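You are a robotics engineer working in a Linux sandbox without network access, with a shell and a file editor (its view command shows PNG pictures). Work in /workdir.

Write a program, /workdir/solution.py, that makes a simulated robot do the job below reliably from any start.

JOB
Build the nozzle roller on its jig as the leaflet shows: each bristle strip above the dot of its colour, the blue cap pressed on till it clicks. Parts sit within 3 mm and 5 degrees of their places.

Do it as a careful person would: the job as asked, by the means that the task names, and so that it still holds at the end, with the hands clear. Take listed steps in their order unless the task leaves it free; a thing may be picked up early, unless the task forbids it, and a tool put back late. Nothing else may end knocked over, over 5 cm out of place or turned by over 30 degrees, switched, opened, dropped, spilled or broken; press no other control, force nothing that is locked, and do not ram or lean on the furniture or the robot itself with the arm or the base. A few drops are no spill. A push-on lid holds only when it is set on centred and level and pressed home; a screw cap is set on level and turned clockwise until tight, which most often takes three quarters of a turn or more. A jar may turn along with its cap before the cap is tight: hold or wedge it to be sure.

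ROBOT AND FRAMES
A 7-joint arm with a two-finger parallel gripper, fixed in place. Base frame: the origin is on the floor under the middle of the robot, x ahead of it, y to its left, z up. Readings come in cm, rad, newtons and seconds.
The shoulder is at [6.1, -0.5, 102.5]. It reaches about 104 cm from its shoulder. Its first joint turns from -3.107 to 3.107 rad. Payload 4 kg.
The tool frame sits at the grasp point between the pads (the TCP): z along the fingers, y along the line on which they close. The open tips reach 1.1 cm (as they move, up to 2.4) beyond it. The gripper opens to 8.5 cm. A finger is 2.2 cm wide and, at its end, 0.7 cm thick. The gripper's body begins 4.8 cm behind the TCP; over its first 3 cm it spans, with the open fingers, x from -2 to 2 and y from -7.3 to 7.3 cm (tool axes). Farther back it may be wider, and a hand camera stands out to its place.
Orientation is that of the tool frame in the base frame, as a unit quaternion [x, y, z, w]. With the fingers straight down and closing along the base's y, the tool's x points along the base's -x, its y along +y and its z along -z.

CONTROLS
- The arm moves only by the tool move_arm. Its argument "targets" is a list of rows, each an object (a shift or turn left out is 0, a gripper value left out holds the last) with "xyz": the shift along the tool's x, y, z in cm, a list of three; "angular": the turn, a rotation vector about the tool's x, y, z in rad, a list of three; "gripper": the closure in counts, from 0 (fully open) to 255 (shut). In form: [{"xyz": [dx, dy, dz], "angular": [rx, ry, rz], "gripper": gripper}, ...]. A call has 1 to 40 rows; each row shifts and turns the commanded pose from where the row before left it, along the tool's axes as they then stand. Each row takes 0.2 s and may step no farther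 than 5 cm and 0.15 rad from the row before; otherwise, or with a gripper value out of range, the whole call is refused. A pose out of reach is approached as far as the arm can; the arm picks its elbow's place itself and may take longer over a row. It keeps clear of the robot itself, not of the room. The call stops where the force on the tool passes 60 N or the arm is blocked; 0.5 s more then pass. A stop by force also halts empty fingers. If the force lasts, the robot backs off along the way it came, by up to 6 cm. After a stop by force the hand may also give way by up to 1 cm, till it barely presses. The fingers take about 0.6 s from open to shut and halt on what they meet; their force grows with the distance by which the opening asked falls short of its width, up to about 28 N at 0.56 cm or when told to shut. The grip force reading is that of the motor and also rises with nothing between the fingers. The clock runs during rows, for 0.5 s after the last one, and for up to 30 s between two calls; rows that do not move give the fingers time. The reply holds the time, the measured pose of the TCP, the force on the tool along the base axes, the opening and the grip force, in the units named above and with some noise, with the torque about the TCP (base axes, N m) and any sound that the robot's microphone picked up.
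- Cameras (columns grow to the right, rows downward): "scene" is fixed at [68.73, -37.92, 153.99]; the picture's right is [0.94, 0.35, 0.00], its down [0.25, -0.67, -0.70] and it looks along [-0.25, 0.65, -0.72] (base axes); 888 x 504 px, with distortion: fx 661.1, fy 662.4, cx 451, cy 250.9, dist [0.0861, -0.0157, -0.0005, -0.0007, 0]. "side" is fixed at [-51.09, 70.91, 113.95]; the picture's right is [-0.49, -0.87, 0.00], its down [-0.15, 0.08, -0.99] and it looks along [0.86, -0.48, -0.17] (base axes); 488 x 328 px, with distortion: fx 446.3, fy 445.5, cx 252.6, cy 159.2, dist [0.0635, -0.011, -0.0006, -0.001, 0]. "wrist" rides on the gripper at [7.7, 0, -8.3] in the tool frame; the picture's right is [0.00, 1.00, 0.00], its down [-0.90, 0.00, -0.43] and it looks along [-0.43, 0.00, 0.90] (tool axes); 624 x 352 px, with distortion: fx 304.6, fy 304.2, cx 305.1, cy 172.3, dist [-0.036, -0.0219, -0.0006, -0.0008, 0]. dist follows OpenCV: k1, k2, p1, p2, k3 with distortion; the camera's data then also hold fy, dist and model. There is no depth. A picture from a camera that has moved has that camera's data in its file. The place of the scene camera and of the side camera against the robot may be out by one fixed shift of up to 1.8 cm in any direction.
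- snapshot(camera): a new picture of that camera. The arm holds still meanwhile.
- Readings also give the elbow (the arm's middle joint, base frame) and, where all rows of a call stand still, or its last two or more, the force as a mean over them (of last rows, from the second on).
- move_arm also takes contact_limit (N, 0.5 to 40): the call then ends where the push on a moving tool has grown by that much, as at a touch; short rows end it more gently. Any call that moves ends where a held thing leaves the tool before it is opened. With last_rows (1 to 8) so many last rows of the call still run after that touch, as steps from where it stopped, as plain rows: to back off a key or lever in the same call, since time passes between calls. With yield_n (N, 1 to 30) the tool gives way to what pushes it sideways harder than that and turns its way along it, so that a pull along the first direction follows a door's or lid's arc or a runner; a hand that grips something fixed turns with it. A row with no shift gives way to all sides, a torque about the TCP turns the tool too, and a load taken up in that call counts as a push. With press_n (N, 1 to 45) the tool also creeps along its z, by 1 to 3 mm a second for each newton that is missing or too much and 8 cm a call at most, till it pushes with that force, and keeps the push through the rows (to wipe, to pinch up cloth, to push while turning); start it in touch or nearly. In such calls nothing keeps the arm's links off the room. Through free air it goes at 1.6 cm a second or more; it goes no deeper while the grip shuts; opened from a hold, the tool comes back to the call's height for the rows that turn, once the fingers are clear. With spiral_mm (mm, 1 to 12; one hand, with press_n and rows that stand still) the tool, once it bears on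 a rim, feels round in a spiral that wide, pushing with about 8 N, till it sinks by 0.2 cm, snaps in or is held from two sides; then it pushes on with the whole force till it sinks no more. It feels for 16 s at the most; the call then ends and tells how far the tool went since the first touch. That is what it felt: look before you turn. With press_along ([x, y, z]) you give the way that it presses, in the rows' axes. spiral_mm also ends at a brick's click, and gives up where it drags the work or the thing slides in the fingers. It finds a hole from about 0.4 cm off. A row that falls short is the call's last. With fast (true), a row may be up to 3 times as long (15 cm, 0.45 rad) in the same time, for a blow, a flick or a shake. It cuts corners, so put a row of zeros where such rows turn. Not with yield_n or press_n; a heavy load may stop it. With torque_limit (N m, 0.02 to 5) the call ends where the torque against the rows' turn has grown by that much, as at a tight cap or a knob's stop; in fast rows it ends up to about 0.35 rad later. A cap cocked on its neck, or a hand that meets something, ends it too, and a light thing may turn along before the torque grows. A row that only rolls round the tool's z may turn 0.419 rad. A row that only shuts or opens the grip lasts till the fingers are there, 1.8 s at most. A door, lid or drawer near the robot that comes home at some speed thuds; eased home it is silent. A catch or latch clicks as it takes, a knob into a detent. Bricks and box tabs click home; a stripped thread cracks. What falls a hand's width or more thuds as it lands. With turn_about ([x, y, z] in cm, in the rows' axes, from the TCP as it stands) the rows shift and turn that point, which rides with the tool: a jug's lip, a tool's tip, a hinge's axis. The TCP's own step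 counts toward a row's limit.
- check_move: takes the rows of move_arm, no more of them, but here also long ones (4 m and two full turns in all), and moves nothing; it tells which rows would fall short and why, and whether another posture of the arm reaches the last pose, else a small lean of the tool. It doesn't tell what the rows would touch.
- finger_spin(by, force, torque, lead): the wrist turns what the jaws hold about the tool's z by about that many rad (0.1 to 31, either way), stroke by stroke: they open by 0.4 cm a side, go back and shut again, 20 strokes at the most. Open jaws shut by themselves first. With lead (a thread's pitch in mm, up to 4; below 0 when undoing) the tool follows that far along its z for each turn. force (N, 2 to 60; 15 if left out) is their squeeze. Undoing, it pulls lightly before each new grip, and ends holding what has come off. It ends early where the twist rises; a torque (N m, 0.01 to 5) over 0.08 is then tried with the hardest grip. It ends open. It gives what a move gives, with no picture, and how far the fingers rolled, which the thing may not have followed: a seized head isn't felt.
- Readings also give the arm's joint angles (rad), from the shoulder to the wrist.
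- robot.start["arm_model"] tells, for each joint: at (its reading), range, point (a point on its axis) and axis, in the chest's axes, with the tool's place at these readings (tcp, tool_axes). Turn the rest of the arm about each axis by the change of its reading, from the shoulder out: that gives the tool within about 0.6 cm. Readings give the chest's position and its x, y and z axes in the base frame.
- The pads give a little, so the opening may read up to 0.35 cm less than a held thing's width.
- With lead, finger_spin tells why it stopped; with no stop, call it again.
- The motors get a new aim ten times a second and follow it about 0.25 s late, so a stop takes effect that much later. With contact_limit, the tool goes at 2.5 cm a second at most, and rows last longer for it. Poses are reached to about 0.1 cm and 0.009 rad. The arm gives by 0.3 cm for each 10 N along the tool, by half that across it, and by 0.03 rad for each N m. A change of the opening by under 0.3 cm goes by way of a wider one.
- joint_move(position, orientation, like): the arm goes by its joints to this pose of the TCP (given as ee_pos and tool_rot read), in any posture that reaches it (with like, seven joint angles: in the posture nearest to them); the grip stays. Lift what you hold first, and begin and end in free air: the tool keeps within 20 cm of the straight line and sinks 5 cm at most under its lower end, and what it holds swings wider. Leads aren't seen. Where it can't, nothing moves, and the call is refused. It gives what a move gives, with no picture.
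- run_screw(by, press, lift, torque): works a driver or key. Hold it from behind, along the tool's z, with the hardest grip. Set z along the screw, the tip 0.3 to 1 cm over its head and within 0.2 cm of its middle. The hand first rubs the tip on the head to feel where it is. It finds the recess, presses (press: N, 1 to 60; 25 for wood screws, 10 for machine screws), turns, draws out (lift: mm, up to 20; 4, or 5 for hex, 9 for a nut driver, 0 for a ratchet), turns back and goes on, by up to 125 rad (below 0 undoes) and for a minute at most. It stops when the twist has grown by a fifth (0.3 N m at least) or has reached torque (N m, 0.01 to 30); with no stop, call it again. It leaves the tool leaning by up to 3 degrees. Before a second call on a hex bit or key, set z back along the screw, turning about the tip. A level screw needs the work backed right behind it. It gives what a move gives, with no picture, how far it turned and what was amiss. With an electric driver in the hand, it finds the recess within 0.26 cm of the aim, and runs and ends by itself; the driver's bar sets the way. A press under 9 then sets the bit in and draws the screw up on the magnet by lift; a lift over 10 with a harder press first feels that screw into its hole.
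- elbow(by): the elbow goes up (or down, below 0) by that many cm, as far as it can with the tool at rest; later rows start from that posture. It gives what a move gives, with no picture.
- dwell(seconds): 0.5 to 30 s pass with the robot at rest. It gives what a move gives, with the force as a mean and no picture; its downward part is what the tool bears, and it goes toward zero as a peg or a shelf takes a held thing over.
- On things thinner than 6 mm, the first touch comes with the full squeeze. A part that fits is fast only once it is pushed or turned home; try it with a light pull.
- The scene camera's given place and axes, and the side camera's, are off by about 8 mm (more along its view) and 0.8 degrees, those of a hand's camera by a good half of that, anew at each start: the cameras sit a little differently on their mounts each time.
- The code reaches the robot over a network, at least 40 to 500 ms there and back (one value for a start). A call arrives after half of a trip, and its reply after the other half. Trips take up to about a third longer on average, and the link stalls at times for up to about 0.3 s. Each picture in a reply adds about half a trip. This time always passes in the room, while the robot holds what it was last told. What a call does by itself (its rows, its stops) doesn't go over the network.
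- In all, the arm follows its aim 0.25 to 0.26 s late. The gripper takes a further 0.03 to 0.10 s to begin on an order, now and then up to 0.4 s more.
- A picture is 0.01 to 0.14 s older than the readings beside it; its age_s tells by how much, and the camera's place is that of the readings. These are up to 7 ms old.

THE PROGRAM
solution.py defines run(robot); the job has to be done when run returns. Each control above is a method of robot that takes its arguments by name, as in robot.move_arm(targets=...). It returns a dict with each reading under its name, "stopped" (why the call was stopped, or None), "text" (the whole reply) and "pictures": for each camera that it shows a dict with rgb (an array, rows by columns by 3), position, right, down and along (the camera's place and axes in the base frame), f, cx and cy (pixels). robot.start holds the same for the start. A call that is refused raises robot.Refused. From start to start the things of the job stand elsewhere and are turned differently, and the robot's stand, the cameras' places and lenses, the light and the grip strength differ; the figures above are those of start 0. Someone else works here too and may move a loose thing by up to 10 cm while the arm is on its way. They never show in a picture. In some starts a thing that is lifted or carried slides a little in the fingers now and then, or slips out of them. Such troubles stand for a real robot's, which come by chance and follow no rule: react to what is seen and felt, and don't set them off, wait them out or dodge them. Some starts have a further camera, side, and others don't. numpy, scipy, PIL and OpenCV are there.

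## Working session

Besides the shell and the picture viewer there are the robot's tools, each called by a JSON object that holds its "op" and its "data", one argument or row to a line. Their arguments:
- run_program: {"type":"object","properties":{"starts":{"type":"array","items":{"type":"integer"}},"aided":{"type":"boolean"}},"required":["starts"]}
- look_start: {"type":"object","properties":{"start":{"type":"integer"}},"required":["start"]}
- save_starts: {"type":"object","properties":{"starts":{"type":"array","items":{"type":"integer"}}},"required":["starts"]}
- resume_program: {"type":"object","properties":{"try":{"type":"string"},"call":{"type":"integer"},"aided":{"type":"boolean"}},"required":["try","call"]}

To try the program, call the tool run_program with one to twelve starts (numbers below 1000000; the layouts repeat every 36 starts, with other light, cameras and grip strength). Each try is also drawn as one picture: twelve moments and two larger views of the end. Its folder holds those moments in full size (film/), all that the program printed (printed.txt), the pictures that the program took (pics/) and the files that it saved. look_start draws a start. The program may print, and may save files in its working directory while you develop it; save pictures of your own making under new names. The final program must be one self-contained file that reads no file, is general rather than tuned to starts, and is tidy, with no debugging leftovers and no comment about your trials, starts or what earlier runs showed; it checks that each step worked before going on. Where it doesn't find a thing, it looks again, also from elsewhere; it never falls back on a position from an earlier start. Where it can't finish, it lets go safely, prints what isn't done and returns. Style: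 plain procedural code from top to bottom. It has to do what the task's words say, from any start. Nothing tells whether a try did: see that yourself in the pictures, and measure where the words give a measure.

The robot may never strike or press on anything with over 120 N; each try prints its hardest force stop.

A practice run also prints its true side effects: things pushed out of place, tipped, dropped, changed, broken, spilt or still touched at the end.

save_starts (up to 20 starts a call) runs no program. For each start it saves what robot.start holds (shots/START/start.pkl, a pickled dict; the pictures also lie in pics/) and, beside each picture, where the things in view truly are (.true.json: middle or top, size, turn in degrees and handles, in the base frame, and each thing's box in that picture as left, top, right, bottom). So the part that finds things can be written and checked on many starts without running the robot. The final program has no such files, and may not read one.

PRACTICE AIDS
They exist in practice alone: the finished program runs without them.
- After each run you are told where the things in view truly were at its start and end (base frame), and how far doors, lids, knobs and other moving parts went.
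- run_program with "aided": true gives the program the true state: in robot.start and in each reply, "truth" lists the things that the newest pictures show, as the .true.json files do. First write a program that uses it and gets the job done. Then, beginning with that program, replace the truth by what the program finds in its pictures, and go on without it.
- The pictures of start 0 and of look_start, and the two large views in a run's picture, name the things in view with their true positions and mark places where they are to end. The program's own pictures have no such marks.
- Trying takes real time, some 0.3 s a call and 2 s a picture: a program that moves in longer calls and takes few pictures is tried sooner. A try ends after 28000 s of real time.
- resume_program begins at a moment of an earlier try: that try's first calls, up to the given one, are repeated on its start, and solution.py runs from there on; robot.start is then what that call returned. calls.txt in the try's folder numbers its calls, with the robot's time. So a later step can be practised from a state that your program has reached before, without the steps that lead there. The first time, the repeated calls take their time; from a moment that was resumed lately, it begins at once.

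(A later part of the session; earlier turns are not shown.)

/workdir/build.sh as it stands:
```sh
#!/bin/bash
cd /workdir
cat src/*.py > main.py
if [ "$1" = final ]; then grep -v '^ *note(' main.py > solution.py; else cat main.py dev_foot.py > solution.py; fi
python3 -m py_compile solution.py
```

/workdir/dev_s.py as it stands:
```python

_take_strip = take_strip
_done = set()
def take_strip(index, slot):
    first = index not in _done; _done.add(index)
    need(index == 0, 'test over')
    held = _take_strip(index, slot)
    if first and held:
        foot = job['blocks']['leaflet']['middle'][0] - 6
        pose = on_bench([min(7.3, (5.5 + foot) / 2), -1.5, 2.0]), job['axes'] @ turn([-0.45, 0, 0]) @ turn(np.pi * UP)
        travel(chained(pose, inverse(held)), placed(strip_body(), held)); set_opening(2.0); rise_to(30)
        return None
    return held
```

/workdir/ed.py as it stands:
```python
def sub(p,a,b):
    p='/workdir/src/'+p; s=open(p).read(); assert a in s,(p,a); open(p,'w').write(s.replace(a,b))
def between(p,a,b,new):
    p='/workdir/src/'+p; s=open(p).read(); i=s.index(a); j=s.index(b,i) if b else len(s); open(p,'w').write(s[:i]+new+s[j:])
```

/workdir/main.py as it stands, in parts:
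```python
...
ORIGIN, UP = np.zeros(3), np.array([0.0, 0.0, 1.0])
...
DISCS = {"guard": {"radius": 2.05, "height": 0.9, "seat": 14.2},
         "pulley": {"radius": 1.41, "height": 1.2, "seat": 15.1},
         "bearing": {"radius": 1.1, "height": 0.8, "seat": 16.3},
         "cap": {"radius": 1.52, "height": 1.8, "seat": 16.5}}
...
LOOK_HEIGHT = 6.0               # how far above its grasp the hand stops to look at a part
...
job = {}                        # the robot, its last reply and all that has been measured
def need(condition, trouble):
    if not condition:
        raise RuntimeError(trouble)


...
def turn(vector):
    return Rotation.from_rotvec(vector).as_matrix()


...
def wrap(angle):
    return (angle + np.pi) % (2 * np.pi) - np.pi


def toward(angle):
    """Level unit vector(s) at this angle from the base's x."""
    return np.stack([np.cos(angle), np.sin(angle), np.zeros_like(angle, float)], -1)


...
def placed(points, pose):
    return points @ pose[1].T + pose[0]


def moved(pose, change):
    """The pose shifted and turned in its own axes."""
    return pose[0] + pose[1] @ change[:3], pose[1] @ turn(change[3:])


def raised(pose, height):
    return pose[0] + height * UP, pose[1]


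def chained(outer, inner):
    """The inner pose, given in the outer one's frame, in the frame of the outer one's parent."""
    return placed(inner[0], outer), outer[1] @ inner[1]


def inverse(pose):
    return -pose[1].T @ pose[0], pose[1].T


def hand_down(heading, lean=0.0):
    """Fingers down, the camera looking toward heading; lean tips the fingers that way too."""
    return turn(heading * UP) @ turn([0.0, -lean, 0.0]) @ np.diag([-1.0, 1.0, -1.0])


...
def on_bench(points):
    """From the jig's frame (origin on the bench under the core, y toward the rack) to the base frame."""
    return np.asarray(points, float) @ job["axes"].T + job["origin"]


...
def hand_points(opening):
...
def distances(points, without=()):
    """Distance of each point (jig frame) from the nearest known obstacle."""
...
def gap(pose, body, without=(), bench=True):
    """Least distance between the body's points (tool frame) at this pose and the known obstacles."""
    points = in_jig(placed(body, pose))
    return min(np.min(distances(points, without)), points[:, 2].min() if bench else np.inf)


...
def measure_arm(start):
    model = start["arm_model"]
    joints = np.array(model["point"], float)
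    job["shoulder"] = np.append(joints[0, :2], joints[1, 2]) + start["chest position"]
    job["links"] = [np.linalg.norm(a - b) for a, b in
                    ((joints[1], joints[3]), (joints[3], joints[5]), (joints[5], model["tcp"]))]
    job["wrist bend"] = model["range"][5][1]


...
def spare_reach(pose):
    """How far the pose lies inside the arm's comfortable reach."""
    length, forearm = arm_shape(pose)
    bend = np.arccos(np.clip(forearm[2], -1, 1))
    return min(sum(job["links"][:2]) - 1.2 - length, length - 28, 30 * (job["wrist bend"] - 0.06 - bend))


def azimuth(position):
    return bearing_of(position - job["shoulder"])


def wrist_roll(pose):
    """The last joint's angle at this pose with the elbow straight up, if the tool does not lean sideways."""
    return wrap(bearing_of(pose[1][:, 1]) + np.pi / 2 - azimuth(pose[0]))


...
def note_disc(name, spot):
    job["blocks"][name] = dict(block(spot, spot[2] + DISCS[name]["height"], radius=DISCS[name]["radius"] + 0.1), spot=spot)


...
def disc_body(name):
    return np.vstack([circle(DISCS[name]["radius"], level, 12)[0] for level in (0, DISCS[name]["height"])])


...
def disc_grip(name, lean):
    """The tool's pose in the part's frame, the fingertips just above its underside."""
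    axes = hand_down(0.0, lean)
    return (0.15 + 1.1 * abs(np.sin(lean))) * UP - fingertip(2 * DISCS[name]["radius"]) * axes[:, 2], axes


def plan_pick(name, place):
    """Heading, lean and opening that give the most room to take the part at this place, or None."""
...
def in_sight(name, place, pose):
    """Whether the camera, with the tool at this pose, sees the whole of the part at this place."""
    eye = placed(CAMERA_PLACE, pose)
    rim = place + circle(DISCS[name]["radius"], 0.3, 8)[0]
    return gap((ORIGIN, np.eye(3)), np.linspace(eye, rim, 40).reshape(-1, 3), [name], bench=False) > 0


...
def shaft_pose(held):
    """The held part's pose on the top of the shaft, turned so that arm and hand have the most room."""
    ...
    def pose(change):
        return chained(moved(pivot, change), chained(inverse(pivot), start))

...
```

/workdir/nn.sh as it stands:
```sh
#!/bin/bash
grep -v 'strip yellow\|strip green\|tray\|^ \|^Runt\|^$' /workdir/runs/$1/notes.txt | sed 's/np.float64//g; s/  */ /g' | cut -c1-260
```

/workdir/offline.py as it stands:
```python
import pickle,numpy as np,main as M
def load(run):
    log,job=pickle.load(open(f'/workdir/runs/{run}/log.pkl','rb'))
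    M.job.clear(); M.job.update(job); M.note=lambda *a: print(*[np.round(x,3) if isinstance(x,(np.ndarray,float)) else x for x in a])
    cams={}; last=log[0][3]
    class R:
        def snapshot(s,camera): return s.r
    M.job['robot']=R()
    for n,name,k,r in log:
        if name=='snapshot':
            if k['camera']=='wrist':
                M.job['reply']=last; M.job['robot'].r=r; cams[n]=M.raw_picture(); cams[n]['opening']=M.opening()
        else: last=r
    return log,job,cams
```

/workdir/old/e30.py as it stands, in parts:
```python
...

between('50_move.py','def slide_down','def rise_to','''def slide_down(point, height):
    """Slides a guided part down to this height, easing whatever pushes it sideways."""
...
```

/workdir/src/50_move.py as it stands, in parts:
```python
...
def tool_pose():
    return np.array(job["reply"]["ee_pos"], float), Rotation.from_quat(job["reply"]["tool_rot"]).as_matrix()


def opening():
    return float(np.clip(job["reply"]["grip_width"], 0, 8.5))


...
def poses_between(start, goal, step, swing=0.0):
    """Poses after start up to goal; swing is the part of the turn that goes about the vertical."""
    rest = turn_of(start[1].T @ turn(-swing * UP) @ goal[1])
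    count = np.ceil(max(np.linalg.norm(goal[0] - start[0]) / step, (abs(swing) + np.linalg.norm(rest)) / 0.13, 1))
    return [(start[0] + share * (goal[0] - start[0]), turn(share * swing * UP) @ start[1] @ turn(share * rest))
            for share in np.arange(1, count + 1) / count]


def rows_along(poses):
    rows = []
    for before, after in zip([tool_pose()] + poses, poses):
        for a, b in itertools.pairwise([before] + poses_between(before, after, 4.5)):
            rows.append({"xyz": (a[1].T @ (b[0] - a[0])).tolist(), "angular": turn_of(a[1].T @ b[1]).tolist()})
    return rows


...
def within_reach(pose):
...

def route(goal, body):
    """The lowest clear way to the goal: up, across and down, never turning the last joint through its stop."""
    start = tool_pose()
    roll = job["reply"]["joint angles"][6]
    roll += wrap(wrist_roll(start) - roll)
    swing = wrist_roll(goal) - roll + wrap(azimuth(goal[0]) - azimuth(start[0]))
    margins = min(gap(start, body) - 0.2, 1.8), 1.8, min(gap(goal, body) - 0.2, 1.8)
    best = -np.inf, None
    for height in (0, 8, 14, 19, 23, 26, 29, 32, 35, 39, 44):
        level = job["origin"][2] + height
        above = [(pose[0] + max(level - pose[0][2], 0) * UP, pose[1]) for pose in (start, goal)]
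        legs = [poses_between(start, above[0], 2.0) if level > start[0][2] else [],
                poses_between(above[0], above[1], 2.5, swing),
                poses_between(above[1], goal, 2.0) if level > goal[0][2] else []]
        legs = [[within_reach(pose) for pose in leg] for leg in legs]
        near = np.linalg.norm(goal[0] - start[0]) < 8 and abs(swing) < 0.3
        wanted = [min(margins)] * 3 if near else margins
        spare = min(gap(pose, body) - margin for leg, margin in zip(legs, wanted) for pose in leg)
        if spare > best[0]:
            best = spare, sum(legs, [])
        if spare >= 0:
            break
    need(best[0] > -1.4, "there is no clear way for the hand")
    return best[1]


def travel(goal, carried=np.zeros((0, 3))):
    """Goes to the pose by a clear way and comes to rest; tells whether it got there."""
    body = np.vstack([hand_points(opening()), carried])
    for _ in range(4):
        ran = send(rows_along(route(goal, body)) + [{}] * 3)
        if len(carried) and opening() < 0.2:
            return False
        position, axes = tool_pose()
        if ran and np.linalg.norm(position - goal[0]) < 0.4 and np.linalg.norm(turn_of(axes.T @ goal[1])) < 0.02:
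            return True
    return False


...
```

```bash
cd /workdir && cat > p.py <<'EOF'
from ed import *
between('50_move.py','def route','def travel','''def route(goal, body):
    """The lowest clear way to the goal: up, across and down, never turning the last joint through its stop.

    Where the hand has no room to turn, the way across bends away from the wall.
    """
    start = tool_pose()
    roll = job["reply"]["joint angles"][6]
    roll += wrap(wrist_roll(start) - roll)
    swing = wrist_roll(goal) - roll + wrap(azimuth(goal[0]) - azimuth(start[0]))
    margins = min(gap(start, body) - 0.2, 1.8), 1.8, min(gap(goal, body) - 0.2, 1.8)
    if np.linalg.norm(goal[0] - start[0]) < 8 and abs(swing) < 0.3:
        margins = [min(margins)] * 3
    best = -np.inf, None
    for bend, height in itertools.product((0, 6), (0, 8, 14, 19, 23, 26, 29, 32, 35, 39, 44)):
        level = job["origin"][2] + height
        above = [raised(pose, max(level - pose[0][2], 0)) for pose in (start, goal)]
        turning = [(pose[0] - bend * job["axes"][:, 0], pose[1]) for pose in above]
        legs = [poses_along([start, above[0], turning[0]]), poses_between(*turning, 2.5, swing),
                poses_along([turning[1], above[1], goal])]
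        legs = [[within_reach(pose) for pose in leg] for leg in legs]
        spare = min(gap(pose, body) - margin for leg, margin in zip(legs, margins) for pose in leg)
        if spare > best[0] + 0.1:
            best = spare, sum(legs, [])
        if best[0] > -0.1:
            break
    need(best[0] > -1.4, "there is no clear way for the hand")
    return best[1]


''')
sub('50_move.py','def rows_along','''def poses_along(corners):
    return [pose for a, b in itertools.pairwise(corners) if np.any(a[0] != b[0]) for pose in poses_between(a, b, 2.0)]


def rows_along''')
EOF
python3 p.py; ./build.sh; cat > u55.py <<'EOF'
from offline import *
from main import *
import glob,sys,time
rng=np.random.default_rng(int(sys.argv[1])); M.note=lambda *a:None
runs=sorted(glob.glob('/workdir/runs/03[45]*'))[int(sys.argv[1])::2]
def put(pose,w):
    job['reply']={'ee_pos':pose[0],'tool_rot':Rotation.from_matrix(pose[1]).as_quat(),'grip_width':w,'joint angles':[0]*6+[wrist_roll(pose)]}
stat={}
for run in runs:
    log,jb=pickle.load(open(run+'/log.pkl','rb')); job.clear(); job.update(jb); del log
    for k in list(DISCS)+['fitted '+d for d in DISCS]: job['blocks'].pop(k,None)
    n=0
    while n<14:
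        name=rng.choice(list(DISCS)); r=DISCS[name]['radius']
        spot=np.array([rng.uniform(-22,20),rng.uniform(-20,24),0])
        if distances(spot+0.4*UP)<r+0.3: continue
        n+=1
        put((job['origin']+22.5*UP,hand_down(azimuth(job['origin'])+np.pi+rng.uniform(-2.4,2.4))),2*r+1.4)
        note_disc(name,spot); plan=plan_pick(name,on_bench(spot)); res='ok'
        if plan is None: res='no plan'
        else:
            heading,lean,width=plan; grip=disc_grip(name,lean); g=chained((on_bench(spot), turn(heading * UP)), grip); body=hand_points(width)
            views = [raised((g[0] + ahead * toward(heading), g[1]), LOOK_HEIGHT + higher) for ahead, higher in ((0, 0), (2.5, 0), (5, 0), (5, 4))]
            clear = [view for view in views if in_sight(name, on_bench(spot), view) and gap(view, body) > 1 and spare_reach(view) > -0.4]
            try:
                res='there'; way=route((clear+views)[0],body); m1=min(gap(p,body) for p in way)
                del job['blocks'][name]; put(raised(g,2),2*r); held=inverse(grip); body=np.vstack([hand_points(2*r),placed(disc_body(name),held)])
                res='back'; way=route(chained(moved(shaft_pose(held),np.array([r+0.5,0,1.2,0,0,0])),inverse(held)),body); m2=min(gap(p,body) for p in way)
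                res='ok' if min(m1,m2)>0.2 else 'tight'
                if res=='ok' and not in_sight(name,on_bench(spot),(clear+views)[0]): res='hidden'
            except RuntimeError: pass
        job['blocks'].pop(name,None); stat[res]=stat.get(res,0)+1
        if res!='ok': print(run[-3:],name,spot[:2].round().tolist(),'foot',round(job['blocks']['leaflet']['middle'][0]-6,1),'y',round(job['blocks']['leaflet']['middle'][1],1),'reach',round(np.linalg.norm((on_bench(spot)-job['shoulder'])[:2])),res,flush=True)
print(stat)
EOF
(OMP_NUM_THREADS=1 timeout 550 python3 u55.py 0 > v/o0.txt 2>&1 & OMP_NUM_THREADS=1 timeout 550 python3 u55.py 1 > v/o1.txt 2>&1; wait); cat v/o0.txt v/o1.txt
```

```text
140 bearing [18.0, -14.0] foot 11.3 y 9.0 reach 81 no plan
145 cap [3.0, 9.0] foot 14.2 y 0.4 reach 67 hidden
147 bearing [7.0, -6.0] foot 10.7 y 0.9 reach 76 no plan
147 pulley [9.0, 3.0] foot 10.7 y 0.9 reach 75 no plan
159 pulley [8.0, 1.0] foot 14.2 y 0.3 reach 73 no plan
175 guard [4.0, -8.0] foot 9.7 y 7.5 reach 44 no plan
{'ok': 120, 'no plan': 5, 'hidden': 1}
142 cap [17.0, -19.0] foot 11.4 y 10.5 reach 87 no plan
{'ok': 125, 'no plan': 1}
```

```bash
cd /workdir && ./build.sh && cat dev_s.py >> solution.py
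```

```text
(no output)
```

{"op": "run_program", "data": {
  "starts": [19,31,14,25,154,147]
}}

```text
start 19: the program ran to its end; ended at 1023 s after 331 calls; force stops 0; side effects: none; picture: runs/036_start19/film.png
truly, at the start (base frame, cm): yellow bristle strip middle [44.9, 20.2, 78.5], turned -45.0 degrees; green bristle strip middle [52.0, 27.2, 78.5], turned -45.0 degrees; yellow bristle strip middle [55.5, 30.8, 78.5], turned -45.0 degrees; green bristle strip middle [48.4, 23.7, 78.5], turned -45.0 degrees; red thread guard middle [66.6, -0.6, 72.4], turned 63.0 degrees; white toothed pulley middle [50.0, 6.5, 72.6], turned 146.0 degrees; sealed bearing middle [39.7, 16.2, 72.4], turned -32.0 degrees; blue bearing cap middle [51.6, 17.5, 72.9], turned -85.0 degrees
truly, at the end (base frame, cm): yellow bristle strip middle [72.2, 26.7, 72.3], turned 46.0 degrees; green bristle strip middle [52.0, 27.2, 78.5], turned -45.0 degrees; yellow bristle strip middle [55.5, 30.8, 78.5], turned -45.0 degrees; green bristle strip middle [48.4, 23.7, 78.5], turned -45.0 degrees; red thread guard middle [66.6, -0.6, 72.4], turned 63.0 degrees; white toothed pulley middle [50.0, 6.5, 72.6], turned 146.0 degrees; sealed bearing middle [39.7, 16.2, 72.4], turned -32.0 degrees; blue bearing cap middle [51.6, 17.5, 72.9], turned -85.0 degrees; leaflet middle [78.1, 30.3, 86.8], turned -44.0 degrees; red scrap tray middle [37.3, 34.5, 73.2], turned -45.0 degrees; electric cross screwdriver middle [41.6, 54.4, 87.9], turned -45.0 degrees; way bar (green end pushed in: it drives in; red: o middle [42.0, 54.7, 82.8], slid to -0.5 (shut -0.5, open 0.5)
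truly, parts that move: way bar (green end pushed in: it drives in; red: o slides from -5 (shut) to 5 (open) mm: -5 at the start, -5 to -5 on the way, -5 at the end; electric cross screwdriver shaft turns from 0 (shut) to 360 (open) degrees: 0 at the start, 0 to 0 on the way, 0 at the end
Stopped: a yellow strip could not be fitted.
Not done: yellow strip, yellow strip, green strip, green strip, guard, pulley, bearing, cap, last check of the strips

start 31: the program ran to its end; ended at 1491 s after 415 calls; force stops 0; side effects: none; picture: runs/036_start31/film.png
truly, at the start (base frame, cm): yellow bristle strip middle [48.4, 47.0, 78.5], turned -135.0 degrees; green bristle strip middle [55.5, 39.9, 78.5], turned -135.0 degrees; yellow bristle strip middle [59.0, 36.4, 78.5], turned -135.0 degrees; green bristle strip middle [52.0, 43.5, 78.5], turned -135.0 degrees; red thread guard middle [31.2, 32.6, 72.4], turned 90.0 degrees; white toothed pulley middle [38.4, 24.3, 72.6], turned 95.0 degrees; sealed bearing middle [45.5, 3.8, 72.4], turned -108.0 degrees; blue bearing cap middle [23.0, 31.8, 72.9], turned -24.0 degrees
truly, at the end (base frame, cm): yellow bristle strip middle [65.9, 37.6, 72.3], turned -47.0 degrees; green bristle strip middle [55.5, 39.9, 78.5], turned -135.0 degrees; yellow bristle strip middle [59.0, 36.4, 78.5], turned -135.0 degrees; green bristle strip middle [52.0, 43.5, 78.5], turned -135.0 degrees; red thread guard middle [31.2, 32.6, 72.4], turned 90.0 degrees; white toothed pulley middle [38.4, 24.3, 72.6], turned 95.0 degrees; sealed bearing middle [45.5, 3.8, 72.4], turned -108.0 degrees; blue bearing cap middle [23.0, 31.8, 72.9], turned -24.0 degrees; leaflet middle [63.5, 22.7, 86.8], turned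 -141.0 degrees; electric cross screwdriver middle [82.7, 50.3, 87.9], turned -135.0 degrees; red scrap tray middle [62.8, 54.6, 73.2], turned -135.0 degrees; way bar (green end pushed in: it drives in; red: o middle [83.0, 49.9, 82.8], slid to -0.5 (shut -0.5, open 0.5); electric cross screwdriver shaft middle [82.6, 50.3, 77.5], turned to 0.0 degrees (shut 0.0, open 360.0); red belt middle [67.1, 69.4, 74.1], turned -135.0 degrees; cross head screw middle [84.9, 65.0, 78.1], turned -135.0 degrees; grey sole plate middle [86.4, 74.4, 78.6], turned -135.0 degrees
truly, parts that move: way bar (green end pushed in: it drives in; red: o slides from -5 (shut) to 5 (open) mm: -5 at the start, -5 to -5 on the way, -5 at the end; electric cross screwdriver shaft turns from 0 (shut) to 360 (open) degrees: 0 at the start, 0 to 0 on the way, 0 at the end
Stopped: a yellow strip could not be fitted.
Not done: yellow strip, yellow strip, green strip, green strip, guard, pulley, bearing, cap, last check of the strips

start 14: the program ran to its end; ended at 927 s after 320 calls; force stops 0; side effects: none; picture: runs/036_start14/film.png
truly, at the start (base frame, cm): yellow bristle strip middle [44.9, 34.3, 78.5], turned -45.0 degrees; green bristle strip middle [52.0, 41.4, 78.5], turned -45.0 degrees; yellow bristle strip middle [55.5, 44.9, 78.5], turned -45.0 degrees; green bristle strip middle [48.4, 37.8, 78.5], turned -45.0 degrees; red thread guard middle [59.9, 22.0, 72.4], turned 44.0 degrees; white toothed pulley middle [44.5, 26.0, 72.6], turned -114.0 degrees; sealed bearing middle [64.2, 6.4, 72.4], turned 162.0 degrees; blue bearing cap middle [59.5, 12.1, 72.9], turned 41.0 degrees
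truly, at the end (base frame, cm): yellow bristle strip middle [67.2, 40.1, 73.2], turned 43.0 degrees; green bristle strip middle [52.0, 41.4, 78.5], turned -45.0 degrees; yellow bristle strip middle [55.5, 44.9, 78.5], turned -45.0 degrees; green bristle strip middle [48.4, 37.8, 78.5], turned -45.0 degrees; red thread guard middle [59.9, 22.0, 72.4], turned 44.0 degrees; white toothed pulley middle [44.5, 26.0, 72.6], turned -114.0 degrees; sealed bearing middle [64.2, 6.4, 72.4], turned 162.0 degrees; blue bearing cap middle [59.5, 12.1, 72.9], turned 41.0 degrees; leaflet middle [68.3, 47.7, 86.8], turned -47.0 degrees; red scrap tray middle [37.3, 48.7, 73.2], turned -45.0 degrees; electric cross screwdriver middle [41.6, 68.5, 87.9], turned -45.0 degrees
truly, parts that move: way bar (green end pushed in: it drives in; red: o slides from -5 (shut) to 5 (open) mm: -5 at the start, -5 to -5 on the way, -5 at the end; electric cross screwdriver shaft turns from 0 (shut) to 360 (open) degrees: 0 at the start, 0 to 0 on the way, 0 at the end
Stopped: a yellow strip could not be fitted.
Not done: yellow strip, yellow strip, green strip, green strip, guard, pulley, bearing, cap, last check of the strips

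start 25: the program ran to its end; ended at 836 s after 279 calls; force stops 0; side effects: none; picture: runs/036_start25/film.png
truly, at the start (base frame, cm): yellow bristle strip middle [48.4, 23.7, 78.5], turned -45.0 degrees; green bristle strip middle [55.5, 30.8, 78.5], turned -45.0 degrees; yellow bristle strip middle [59.0, 34.3, 78.5], turned -45.0 degrees; green bristle strip middle [52.0, 27.2, 78.5], turned -45.0 degrees; red thread guard middle [59.7, 4.7, 72.4], turned 139.0 degrees; white toothed pulley middle [61.0, 13.3, 72.6], turned -103.0 degrees; sealed bearing middle [55.5, 15.3, 72.4], turned -27.0 degrees; blue bearing cap middle [67.7, 11.2, 72.9], turned 99.0 degrees; red belt middle [26.1, 42.4, 74.1], turned -45.0 degrees
truly, at the end (base frame, cm): yellow bristle strip middle [69.0, 30.4, 73.2], turned 51.0 degrees; green bristle strip middle [55.5, 30.8, 78.5], turned -45.0 degrees; yellow bristle strip middle [59.0, 34.3, 78.5], turned -45.0 degrees; green bristle strip middle [52.0, 27.2, 78.5], turned -45.0 degrees; red thread guard middle [59.7, 4.7, 72.4], turned 139.0 degrees; white toothed pulley middle [61.0, 13.3, 72.6], turned -103.0 degrees; sealed bearing middle [55.5, 15.3, 72.4], turned -27.0 degrees; blue bearing cap middle [67.7, 11.2, 72.9], turned 99.0 degrees; leaflet middle [72.4, 37.0, 86.8], turned -47.0 degrees; red scrap tray middle [40.9, 38.1, 73.2], turned -45.0 degrees; electric cross screwdriver middle [45.2, 57.9, 87.9], turned -45.0 degrees; way bar (green end pushed in: it drives in; red: o middle [45.5, 58.3, 82.8], slid to -0.5 (shut -0.5, open 0.5)
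truly, parts that move: way bar (green end pushed in: it drives in; red: o slides from -5 (shut) to 5 (open) mm: -5 at the start, -5 to -5 on the way, -5 at the end; electric cross screwdriver shaft turns from 0 (shut) to 360 (open) degrees: 0 at the start, 0 to 0 on the way, 0 at the end
Stopped: a yellow strip could not be fitted.
Not done: yellow strip, yellow strip, green strip, green strip, guard, pulley, bearing, cap, last check of the strips

start 154: the program ran to its end; ended at 1411 s after 428 calls; force stops 0; side effects: none; picture: runs/036_start154/film.png
truly, at the start (base frame, cm): yellow bristle strip middle [44.9, 34.3, 78.5], turned -45.0 degrees; green bristle strip middle [52.0, 41.4, 78.5], turned -45.0 degrees; yellow bristle strip middle [55.5, 44.9, 78.5], turned -45.0 degrees; green bristle strip middle [48.4, 37.8, 78.5], turned -45.0 degrees; red thread guard middle [49.4, 21.5, 72.4], turned 138.0 degrees; white toothed pulley middle [36.4, 33.2, 72.6], turned 141.0 degrees; sealed bearing middle [63.6, 22.7, 72.4], turned 84.0 degrees; blue bearing cap middle [59.2, 17.0, 72.9], turned -80.0 degrees
truly, at the end (base frame, cm): yellow bristle strip middle [76.4, 37.0, 72.3], turned 61.0 degrees; green bristle strip middle [52.0, 41.4, 78.5], turned -45.0 degrees; yellow bristle strip middle [55.5, 44.9, 78.5], turned -45.0 degrees; green bristle strip middle [48.4, 37.8, 78.5], turned -45.0 degrees; red thread guard middle [49.4, 21.5, 72.4], turned 138.0 degrees; white toothed pulley middle [36.4, 33.2, 72.6], turned 141.0 degrees; sealed bearing middle [63.6, 22.7, 72.4], turned 84.0 degrees; blue bearing cap middle [59.2, 17.0, 72.9], turned -80.0 degrees; leaflet middle [73.2, 48.4, 86.8], turned -36.0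 degrees; electric cross screwdriver middle [41.6, 68.5, 87.9], turned -45.0 degrees
truly, parts that move: way bar (green end pushed in: it drives in; red: o slides from -5 (shut) to 5 (open) mm: -5 at the start, -5 to -5 on the way, -5 at the end; electric cross screwdriver shaft turns from 0 (shut) to 360 (open) degrees: 0 at the start, 0 to 0 on the way, 0 at the end
Stopped: a yellow strip could not be fitted.
Not done: yellow strip, yellow strip, green strip, green strip, guard, pulley, bearing, cap, last check of the strips

start 147: the program ran to its end; ended at 1556 s after 450 calls; force stops 0; side effects: none; picture: runs/036_start147/film.png
truly, at the start (base frame, cm): yellow bristle strip middle [48.4, 30.8, 78.5], turned -45.0 degrees; green bristle strip middle [55.5, 37.8, 78.5], turned -45.0 degrees; yellow bristle strip middle [59.0, 41.4, 78.5], turned -45.0 degrees; green bristle strip middle [52.0, 34.3, 78.5], turned -45.0 degrees; red thread guard middle [68.7, 18.3, 72.4], turned 108.0 degrees; white toothed pulley middle [65.3, 9.3, 72.6], turned 114.0 degrees; sealed bearing middle [55.2, 22.3, 72.4], turned 24.0 degrees; blue bearing cap middle [56.5, 28.9, 72.9], turned 13.0 degrees
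truly, at the end (base frame, cm): yellow bristle strip middle [82.5, 30.5, 72.3], turned 64.0 degrees; green bristle strip middle [55.5, 37.8, 78.5], turned -45.0 degrees; yellow bristle strip middle [59.0, 41.4, 78.5], turned -45.0 degrees; green bristle strip middle [52.0, 34.3, 78.5], turned -45.0 degrees; red thread guard middle [68.7, 18.3, 72.4], turned 108.0 degrees; white toothed pulley middle [65.3, 9.3, 72.6], turned 114.0 degrees; sealed bearing middle [55.2, 22.3, 72.4], turned 24.0 degrees; blue bearing cap middle [56.5, 28.9, 72.9], turned 13.0 degrees; leaflet middle [79.8, 41.9, 86.8], turned -36.0 degrees
truly, parts that move: way bar (green end pushed in: it drives in; red: o slides from -5 (shut) to 5 (open) mm: -5 at the start, -5 to -5 on the way, -5 at the end; electric cross screwdriver shaft turns from 0 (shut) to 360 (open) degrees: 0 at the start, 0 to 0 on the way, 0 at the end
Stopped: a yellow strip could not be fitted.
Not done: yellow strip, yellow strip, green strip, green strip, guard, pulley, bearing, cap, last check of the strips
```

```bash
cd /workdir; for s in 19 31 154 147 14 25; do echo == $s $(grep 'leaflet at' runs/036_start$s/notes.txt | cut -d' ' -f5-); grep -h 'fallen\|push\|STOP\|rescue' runs/036_start$s/notes.txt | sed 's/  */ /g; s/\[ /[/g' | sed -E 's/^\[([0-9]+) [0-9]+s\]/\1/; s/([0-9]\.[0-9])[0-9]+/\1/g' | cut -c1-75 | paste -sd'|' | sed 's/|\([0-9]* fallen\)/\n\1/g; s/fallen [^[]*//; s/[0-9]* ! //g' | head -9; done
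```

```text
== 19 11.154 1.501 -5.157
62 [10.6 5.3 0.1] [0.0 0.9 0.0 ] 0.3|push 12.9 [10.4 13.1 2.6] [-0.4 -4.9 0. ] [0.1 0.0 -0.9]|pushed [-0.3 -4.9 0.0] [-1.1, 0.2, -0.4]
91 fallen 0.9 0. [10.9 1.5 1.2] [0.0 0.9 0.0 ] 0.9|push 12.2 [10.1 9.9 2.7] [-0.2 -4.9 0. ] [0.1 -0.1 -0.9]|pushed [-0.0 -3.2 0.2] [-0.3, -0.5, -0.3]
121 fallen 0.8 0. [11.5 0.1 0.3] [-0.0 -1. -0.0] -0.0|no push
141 fallen 0.8 0. [11.7 -0.1 0.4] [0.0 1. 0.0] -0.0|no push
161 fallen 0.6 0. [11.5 0.1 0.3] [0.0 0.9 -0.0] 0.3|no push
181 fallen 0.8 -0. [10.9 -0.1 1.3] [0.0 1. 0.0] 1.|push 11.9 [10.0 8.4 2.8] [-0.0 -5. 0. ] [0.1 -0.2 -0.9]|pushed [0.0 -2.8 0.2] [0.0, -0.4, -0.6]
210 fallen 0.2 0. [0.1 -1.5 -3.5] [-0.1 -0.3 0.9] -0.0
230 fallen 0.3 0.0 [0.4 -1.2 -2.2 ] [-0.1 -0.4 0.8] -0.4
250 fallen 0.2 0. [0.1 -1.5 -3.5] [-0.1 -0.3 0.9] -0.0
== 31 9.631 7.532 -5.157
59 [6.8 5.7 0.3 ] [0.0 -0.9 0.0] -0.0|push 14.5 [7.2 -1.2 2.8] [-0.1 3.9 0. ] [0.0 -0.4 -0.9]|pushed [-0.0 3.9 -0.0] [-0.4, -0.4, -0.2]
88 fallen 0.9 0.0 [6.8 8.5 0.3] [-0.0 1. 0.0] -0.2|push 14.1 [7.3 1.4 2.8] [-0.1 3.9 0. ] [0.0 -0.3 -0.9]|pushed [-0.2 3.8 -0.0] [-0.6, 0.0, 0.0]
118 fallen 0.8 0.0 [6.7 11.3 0.2] [-0.0 1. 0.0] 0.2|push 13.3 [7.3 3.6 2.7] [-0.0 5. 0. ] [0.0 -0.1 -0.9]|pushed [0.0 4.9 -0.0] [0.3, -0.5, 0.4]
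148 fallen 0.9 0.0 [6.8 15.0 0.2] [0.0 1. -0.0] 0.1|push 13.1 [6.6 6.9 2.6] [0.0 2. 0. ] [-0.0 0.0 -0.9]|pushed [0.0 2.0 0.0] [0.9, 0.5, 0.7]
177 fallen 0.9 0.0 [6.9 15.8 0.3] [0.0 0.9 -0.0 ] -0.1|push 12.6 [6.8 7.7 2.5] [0.1 2.9 0. ] [0.0 0.0 -0.9]|pushed [0.1 3.0 -0.0] [0.3, 0.8, 0.9]
207 fallen 0.9 0.0 [6.8 17.5 0.2 ] [0.0 1. -0.0] 0.1|push 12.6 [6.9 9.0 2.6] [0.0 2. 0. ] [0.0 0.2 -0.9]|pushed [0.0 1.9 0.1] [-0.1, -0.6, 4.1]
237 fallen 0.9 0.0 [6.8 17.7 0.2] [0.0 0.9 -0.0] 0.1|push 12.5 [7.0 9.3 2.7] [0.0 2. 0. ] [0.0 0.1 -0.9]|pushed [-0.0 2.0 -0.0] [-0.4, 0.1, 0.4]
267 fallen 0.9 0.0 [6.8 18.3 0.2] [0.0 1. -0.0] 0.0|push 12.3 [7.2 9.9 2.7] [0.0 2. 0. ] [0.0 0.1 -0.9]|pushed [0.0 2.0 0.1] [-1.4, 0.7, 2.4]
297 fallen 0.9 0.0 [6.9 18.6 0.2] [0.0 1. -0.0] 0.1|push 12.3 [7.0 10.0 2.6] [0.0 2. 0. ] [-0.0 0.2 -0.9]|pushed [0.0 1.9 0.0] [0.6, -1.0, 3.0]
== 154 10.23 7.973 3.438
60 [9.5 5.2 0.3 ] [-0.0 0.9 0.0] -0.2|push 13.4 [8.1 12.6 2.7] [0.1 -1.9 0. ] [0.0 0.1 -0.9]|pushed [0.1 -1.9 0.1] [1.0, 0.9, 1.9]
89 fallen 0.9 0.0 [9.7 4.5 0.4 ] [0.0 -0.9 -0.0] -0.1|push 13.1 [8.3 12.0 2.7] [0.2 -2.9 0. ] [0.1 0.1 -0.9]|pushed [0.1 -2.9 0.0 ] [-0.9, 1.2, 3.0]
119 fallen 0.9 0.0 [9.9 2.9 0.3] [0.1 -0.9 -0.0] -0.1|push 13.0 [7.8 10.2 2.8] [0.3 -2.9 0. ] [0.2 0.2 -0.9]|pushed [0.4 -2.9 0.1] [-1.2, 0.4, 2.5]
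148 fallen 0.9 0. [10.2 1.0 0.3] [0.1 -0.9 -0.0] -0.2|push 12.3 [8.3 9.1 2.7] [0.6 -3.9 0. ] [0.1 -0.1 -0.9]|pushed [0.6 -3.8 -0.0] [-1.4, 0.0, 0.9]
177 fallen 0.9 0. [10.8 -1.3 0.2] [0.2 -0.9 -0.0] -0.2|push 12.3 [7.8 6.7 2.7] [0.4 -1.9 0. ] [0.3 -0.1 -0.9]|pushed [0.4 -1.9 0.1] [0.0, 0.9, 2.1]
206 fallen 0.9 0.0 [10.6 -2.0 0.3] [0.2 -0.9 -0.0] -0.2|push 11.6 [7.7 6.0 2.8] [1.0 -3.8 0. ] [0.1 -0.2 -0.9]|pushed [1.0 -3.1 0.3 ] [0.3, 0.7, -0.1]
236 fallen 0.9 0. [11.3 -3.3 0.3] [0.3 -0.9 0.0] -0.2|push 11.7 [7.7 4.3 2.7] [0.6 -1.8 0. ] [0.1 -0.1 -0.9]|pushed [0.7 -1.7 0.0] [-0.8, 0.9, 1.5]
266 fallen 0.9 0.0 [11.3 -3.5 0.3] [0.3 -0.9 -0.0] -0.2|push 11.4 [7.4 4.2 2.8] [1.1 -2.7 0. ] [0.1 -0.2 -0.9 ]|pushed [1.1 -2.6 0.2] [-3.3, 1.6, 3.0]
296 fallen 0.9 0. [11.6 -4.2 0.3] [0.3 -0.9 -0.0 ] -0.2|push 11.3 [7.9 3.8 2.8] [1.1 -2.7 0. ] [0.1 -0.3 -0.9]|pushed [1.1 -2.5 0.2] [-4.3, 2.1, 5.0]
== 147 10.717 0.884 5.157
67 [8.4 3.7 0.3] [0.0 -1. -0.0] -0.2|push 13.4 [8.0 11.4 2.7] [0.0 -2.9 0. ] [0.1 0.1 -0.9]|pushed [0.0 -2.9 0.0] [0.2, 0.0, -0.7]
98 fallen 0.9 0.0 [8.5 2.0 0.2] [-0.0 0.9 0.0] -0.2|push 14.5 [8.0 -6.9 2.7] [-0.2 4.9 0. ] [0.4 0.4 -0.7]|pushed [-0.1 4.6 0.3] [0.0, 2.1, 2.3]
133 fallen 0.9 0.0 [8.4 3.1 0.2] [0.0 -0.9 -0.0] -0.2|push 13.3 [7.9 10.8 2.7] [0.1 -2.9 0. ] [0.1 0.1 -0.9]|pushed [0.1 -3.0 0.1] [0.7, 0.9, -0.4]
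165 fallen 0.9 0.0 [8.6 1.3 0.3] [-0.0 0.9 0.0] -0.2|push 12.8 [7.9 9.4 2.6] [0.2 -3.9 0. ] [0.1 -0.0 -0.9]|pushed [0.1 -4.0 -0.0] [0.3, 0.6, 1.4]
195 fallen 0.9 0.0 [8.9 -1.3 0.3] [0.0 -0.9 -0.0] -0.2|push 12.2 [8.1 6.9 2.7] [0.3 -3.9 0. ] [0.1 -0.1 -0.9 ]|pushed [0.3 -3.5 0.3] [-0.8, -0.4, 2.2]
226 fallen 0.9 0.0 [9.1 -2.6 0.3] [0.1 -0.9 -0.0] -0.2|push 12.0 [8.1 5.8 2.8] [0.4 -3.9 0. ] [0.2 -0.2 -0.9]|pushed [0.4 -3.9 0.3] [-0.8, 0.8, 2.6]
256 fallen 0.9 0.0 [9.3 -3.9 0.3 ] [0.1 -0.9 -0.0] -0.2|push 11.8 [7.5 4.3 2.7] [0.3 -2.9 0. ] [0.1 -0.2 -0.9]|pushed [0.3 -2.8 0.2] [-0.5, 0.3, 3.0]
287 fallen 0.9 0.0 [9.9 -5.0 0.3] [0.1 -0.9 -0.0] -0.2|push 11.5 [7.7 3.4 2.8] [0.5 -2.9 0. ] [0.1 -0.2 -0.9]|pushed [0.6 -2.9 0.3] [-2.0, 1.8, 2.7]
319 fallen 0.9 0.0 [10.3 -5.6 0.2] [0.2 -0.9 -0.0] -0.2|push 11.4 [8.0 2.8 2.8] [0.6 -2.9 0. ] [0.2 -0.3 -0.9]|pushed [0.6 -2.6 0.1] [-2.1, 2.2, 2.6]
== 14 6.963 6.481 -0.
61 [0.0 -2.8 -2.0] [-0.0 0.2 -0.9] -0.0
81 fallen 0.2 0.0 [0.4 2.5 -2.6] [0.0 -0.2 -0.9] -0.1
101 fallen 0.3 0. [-2.5 -6.3 4.4] [0.4 0.6 -0.5] 0.6
121 fallen 0.3 -0.0 [1.3 2.5 -3.2] [0.1 -0.1 -0.9] 0.2
147 fallen 0.2 0.0 [0.0 -2.9 -2.2] [-0.0 0.2 -0.9] -0.0
167 fallen 0.3 0.0 [0.4 2.5 -2.4] [0.1 -0.2 -0.9] -0.1
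187 fallen 0.4 -0.0 [-2.3 -5.9 3.0] [0.4 0.6 -0.6 ] -0.4
207 fallen 0.3 -0. [1.3 2.6 -3.2] [0.1 -0.1 -0.9] 0.2
227 fallen 0.4 -0. [-2.2 -5.9 2.9] [0.4 0.6 -0.6] -0.4
== 25 6.862 5.83 1.719
62 [7.3 3.9 0.4] [0.0 -0.9 0.0] -0.2|no push
112 fallen 0.7 0. [7.4 3.5 0.0] [0.0 -0.9 0.0] -0.6|no push
130 fallen 0.7 0. [7.3 3.9 0.5] [0.0 -0.9 0.0] -0.3|no push
148 fallen 0.8 0.0 [6.7 3.6 1.4] [0.0 -0.9 -0.0] 1.|no push
166 fallen 0.8 0. [6.9 3.8 -0.4] [0.1 -0.9 0.0] 0.8|no push
185 fallen 0.8 0. [7.1 3.6 1.3] [0.0 -0.9 0.0] 0.9|no push
203 fallen 0.7 0. [7.3 3.9 0.4] [0.0 -0.9 0.0] -0.2|no push
237 fallen 0.8 -0. [6.9 3.6 1.4] [-0.0 0.9 0.0] 0.9|no push
258 fallen 0.7 0. [7.5 3.7 0.4] [0.0 -0.9 0.0] 0.2|no push
```

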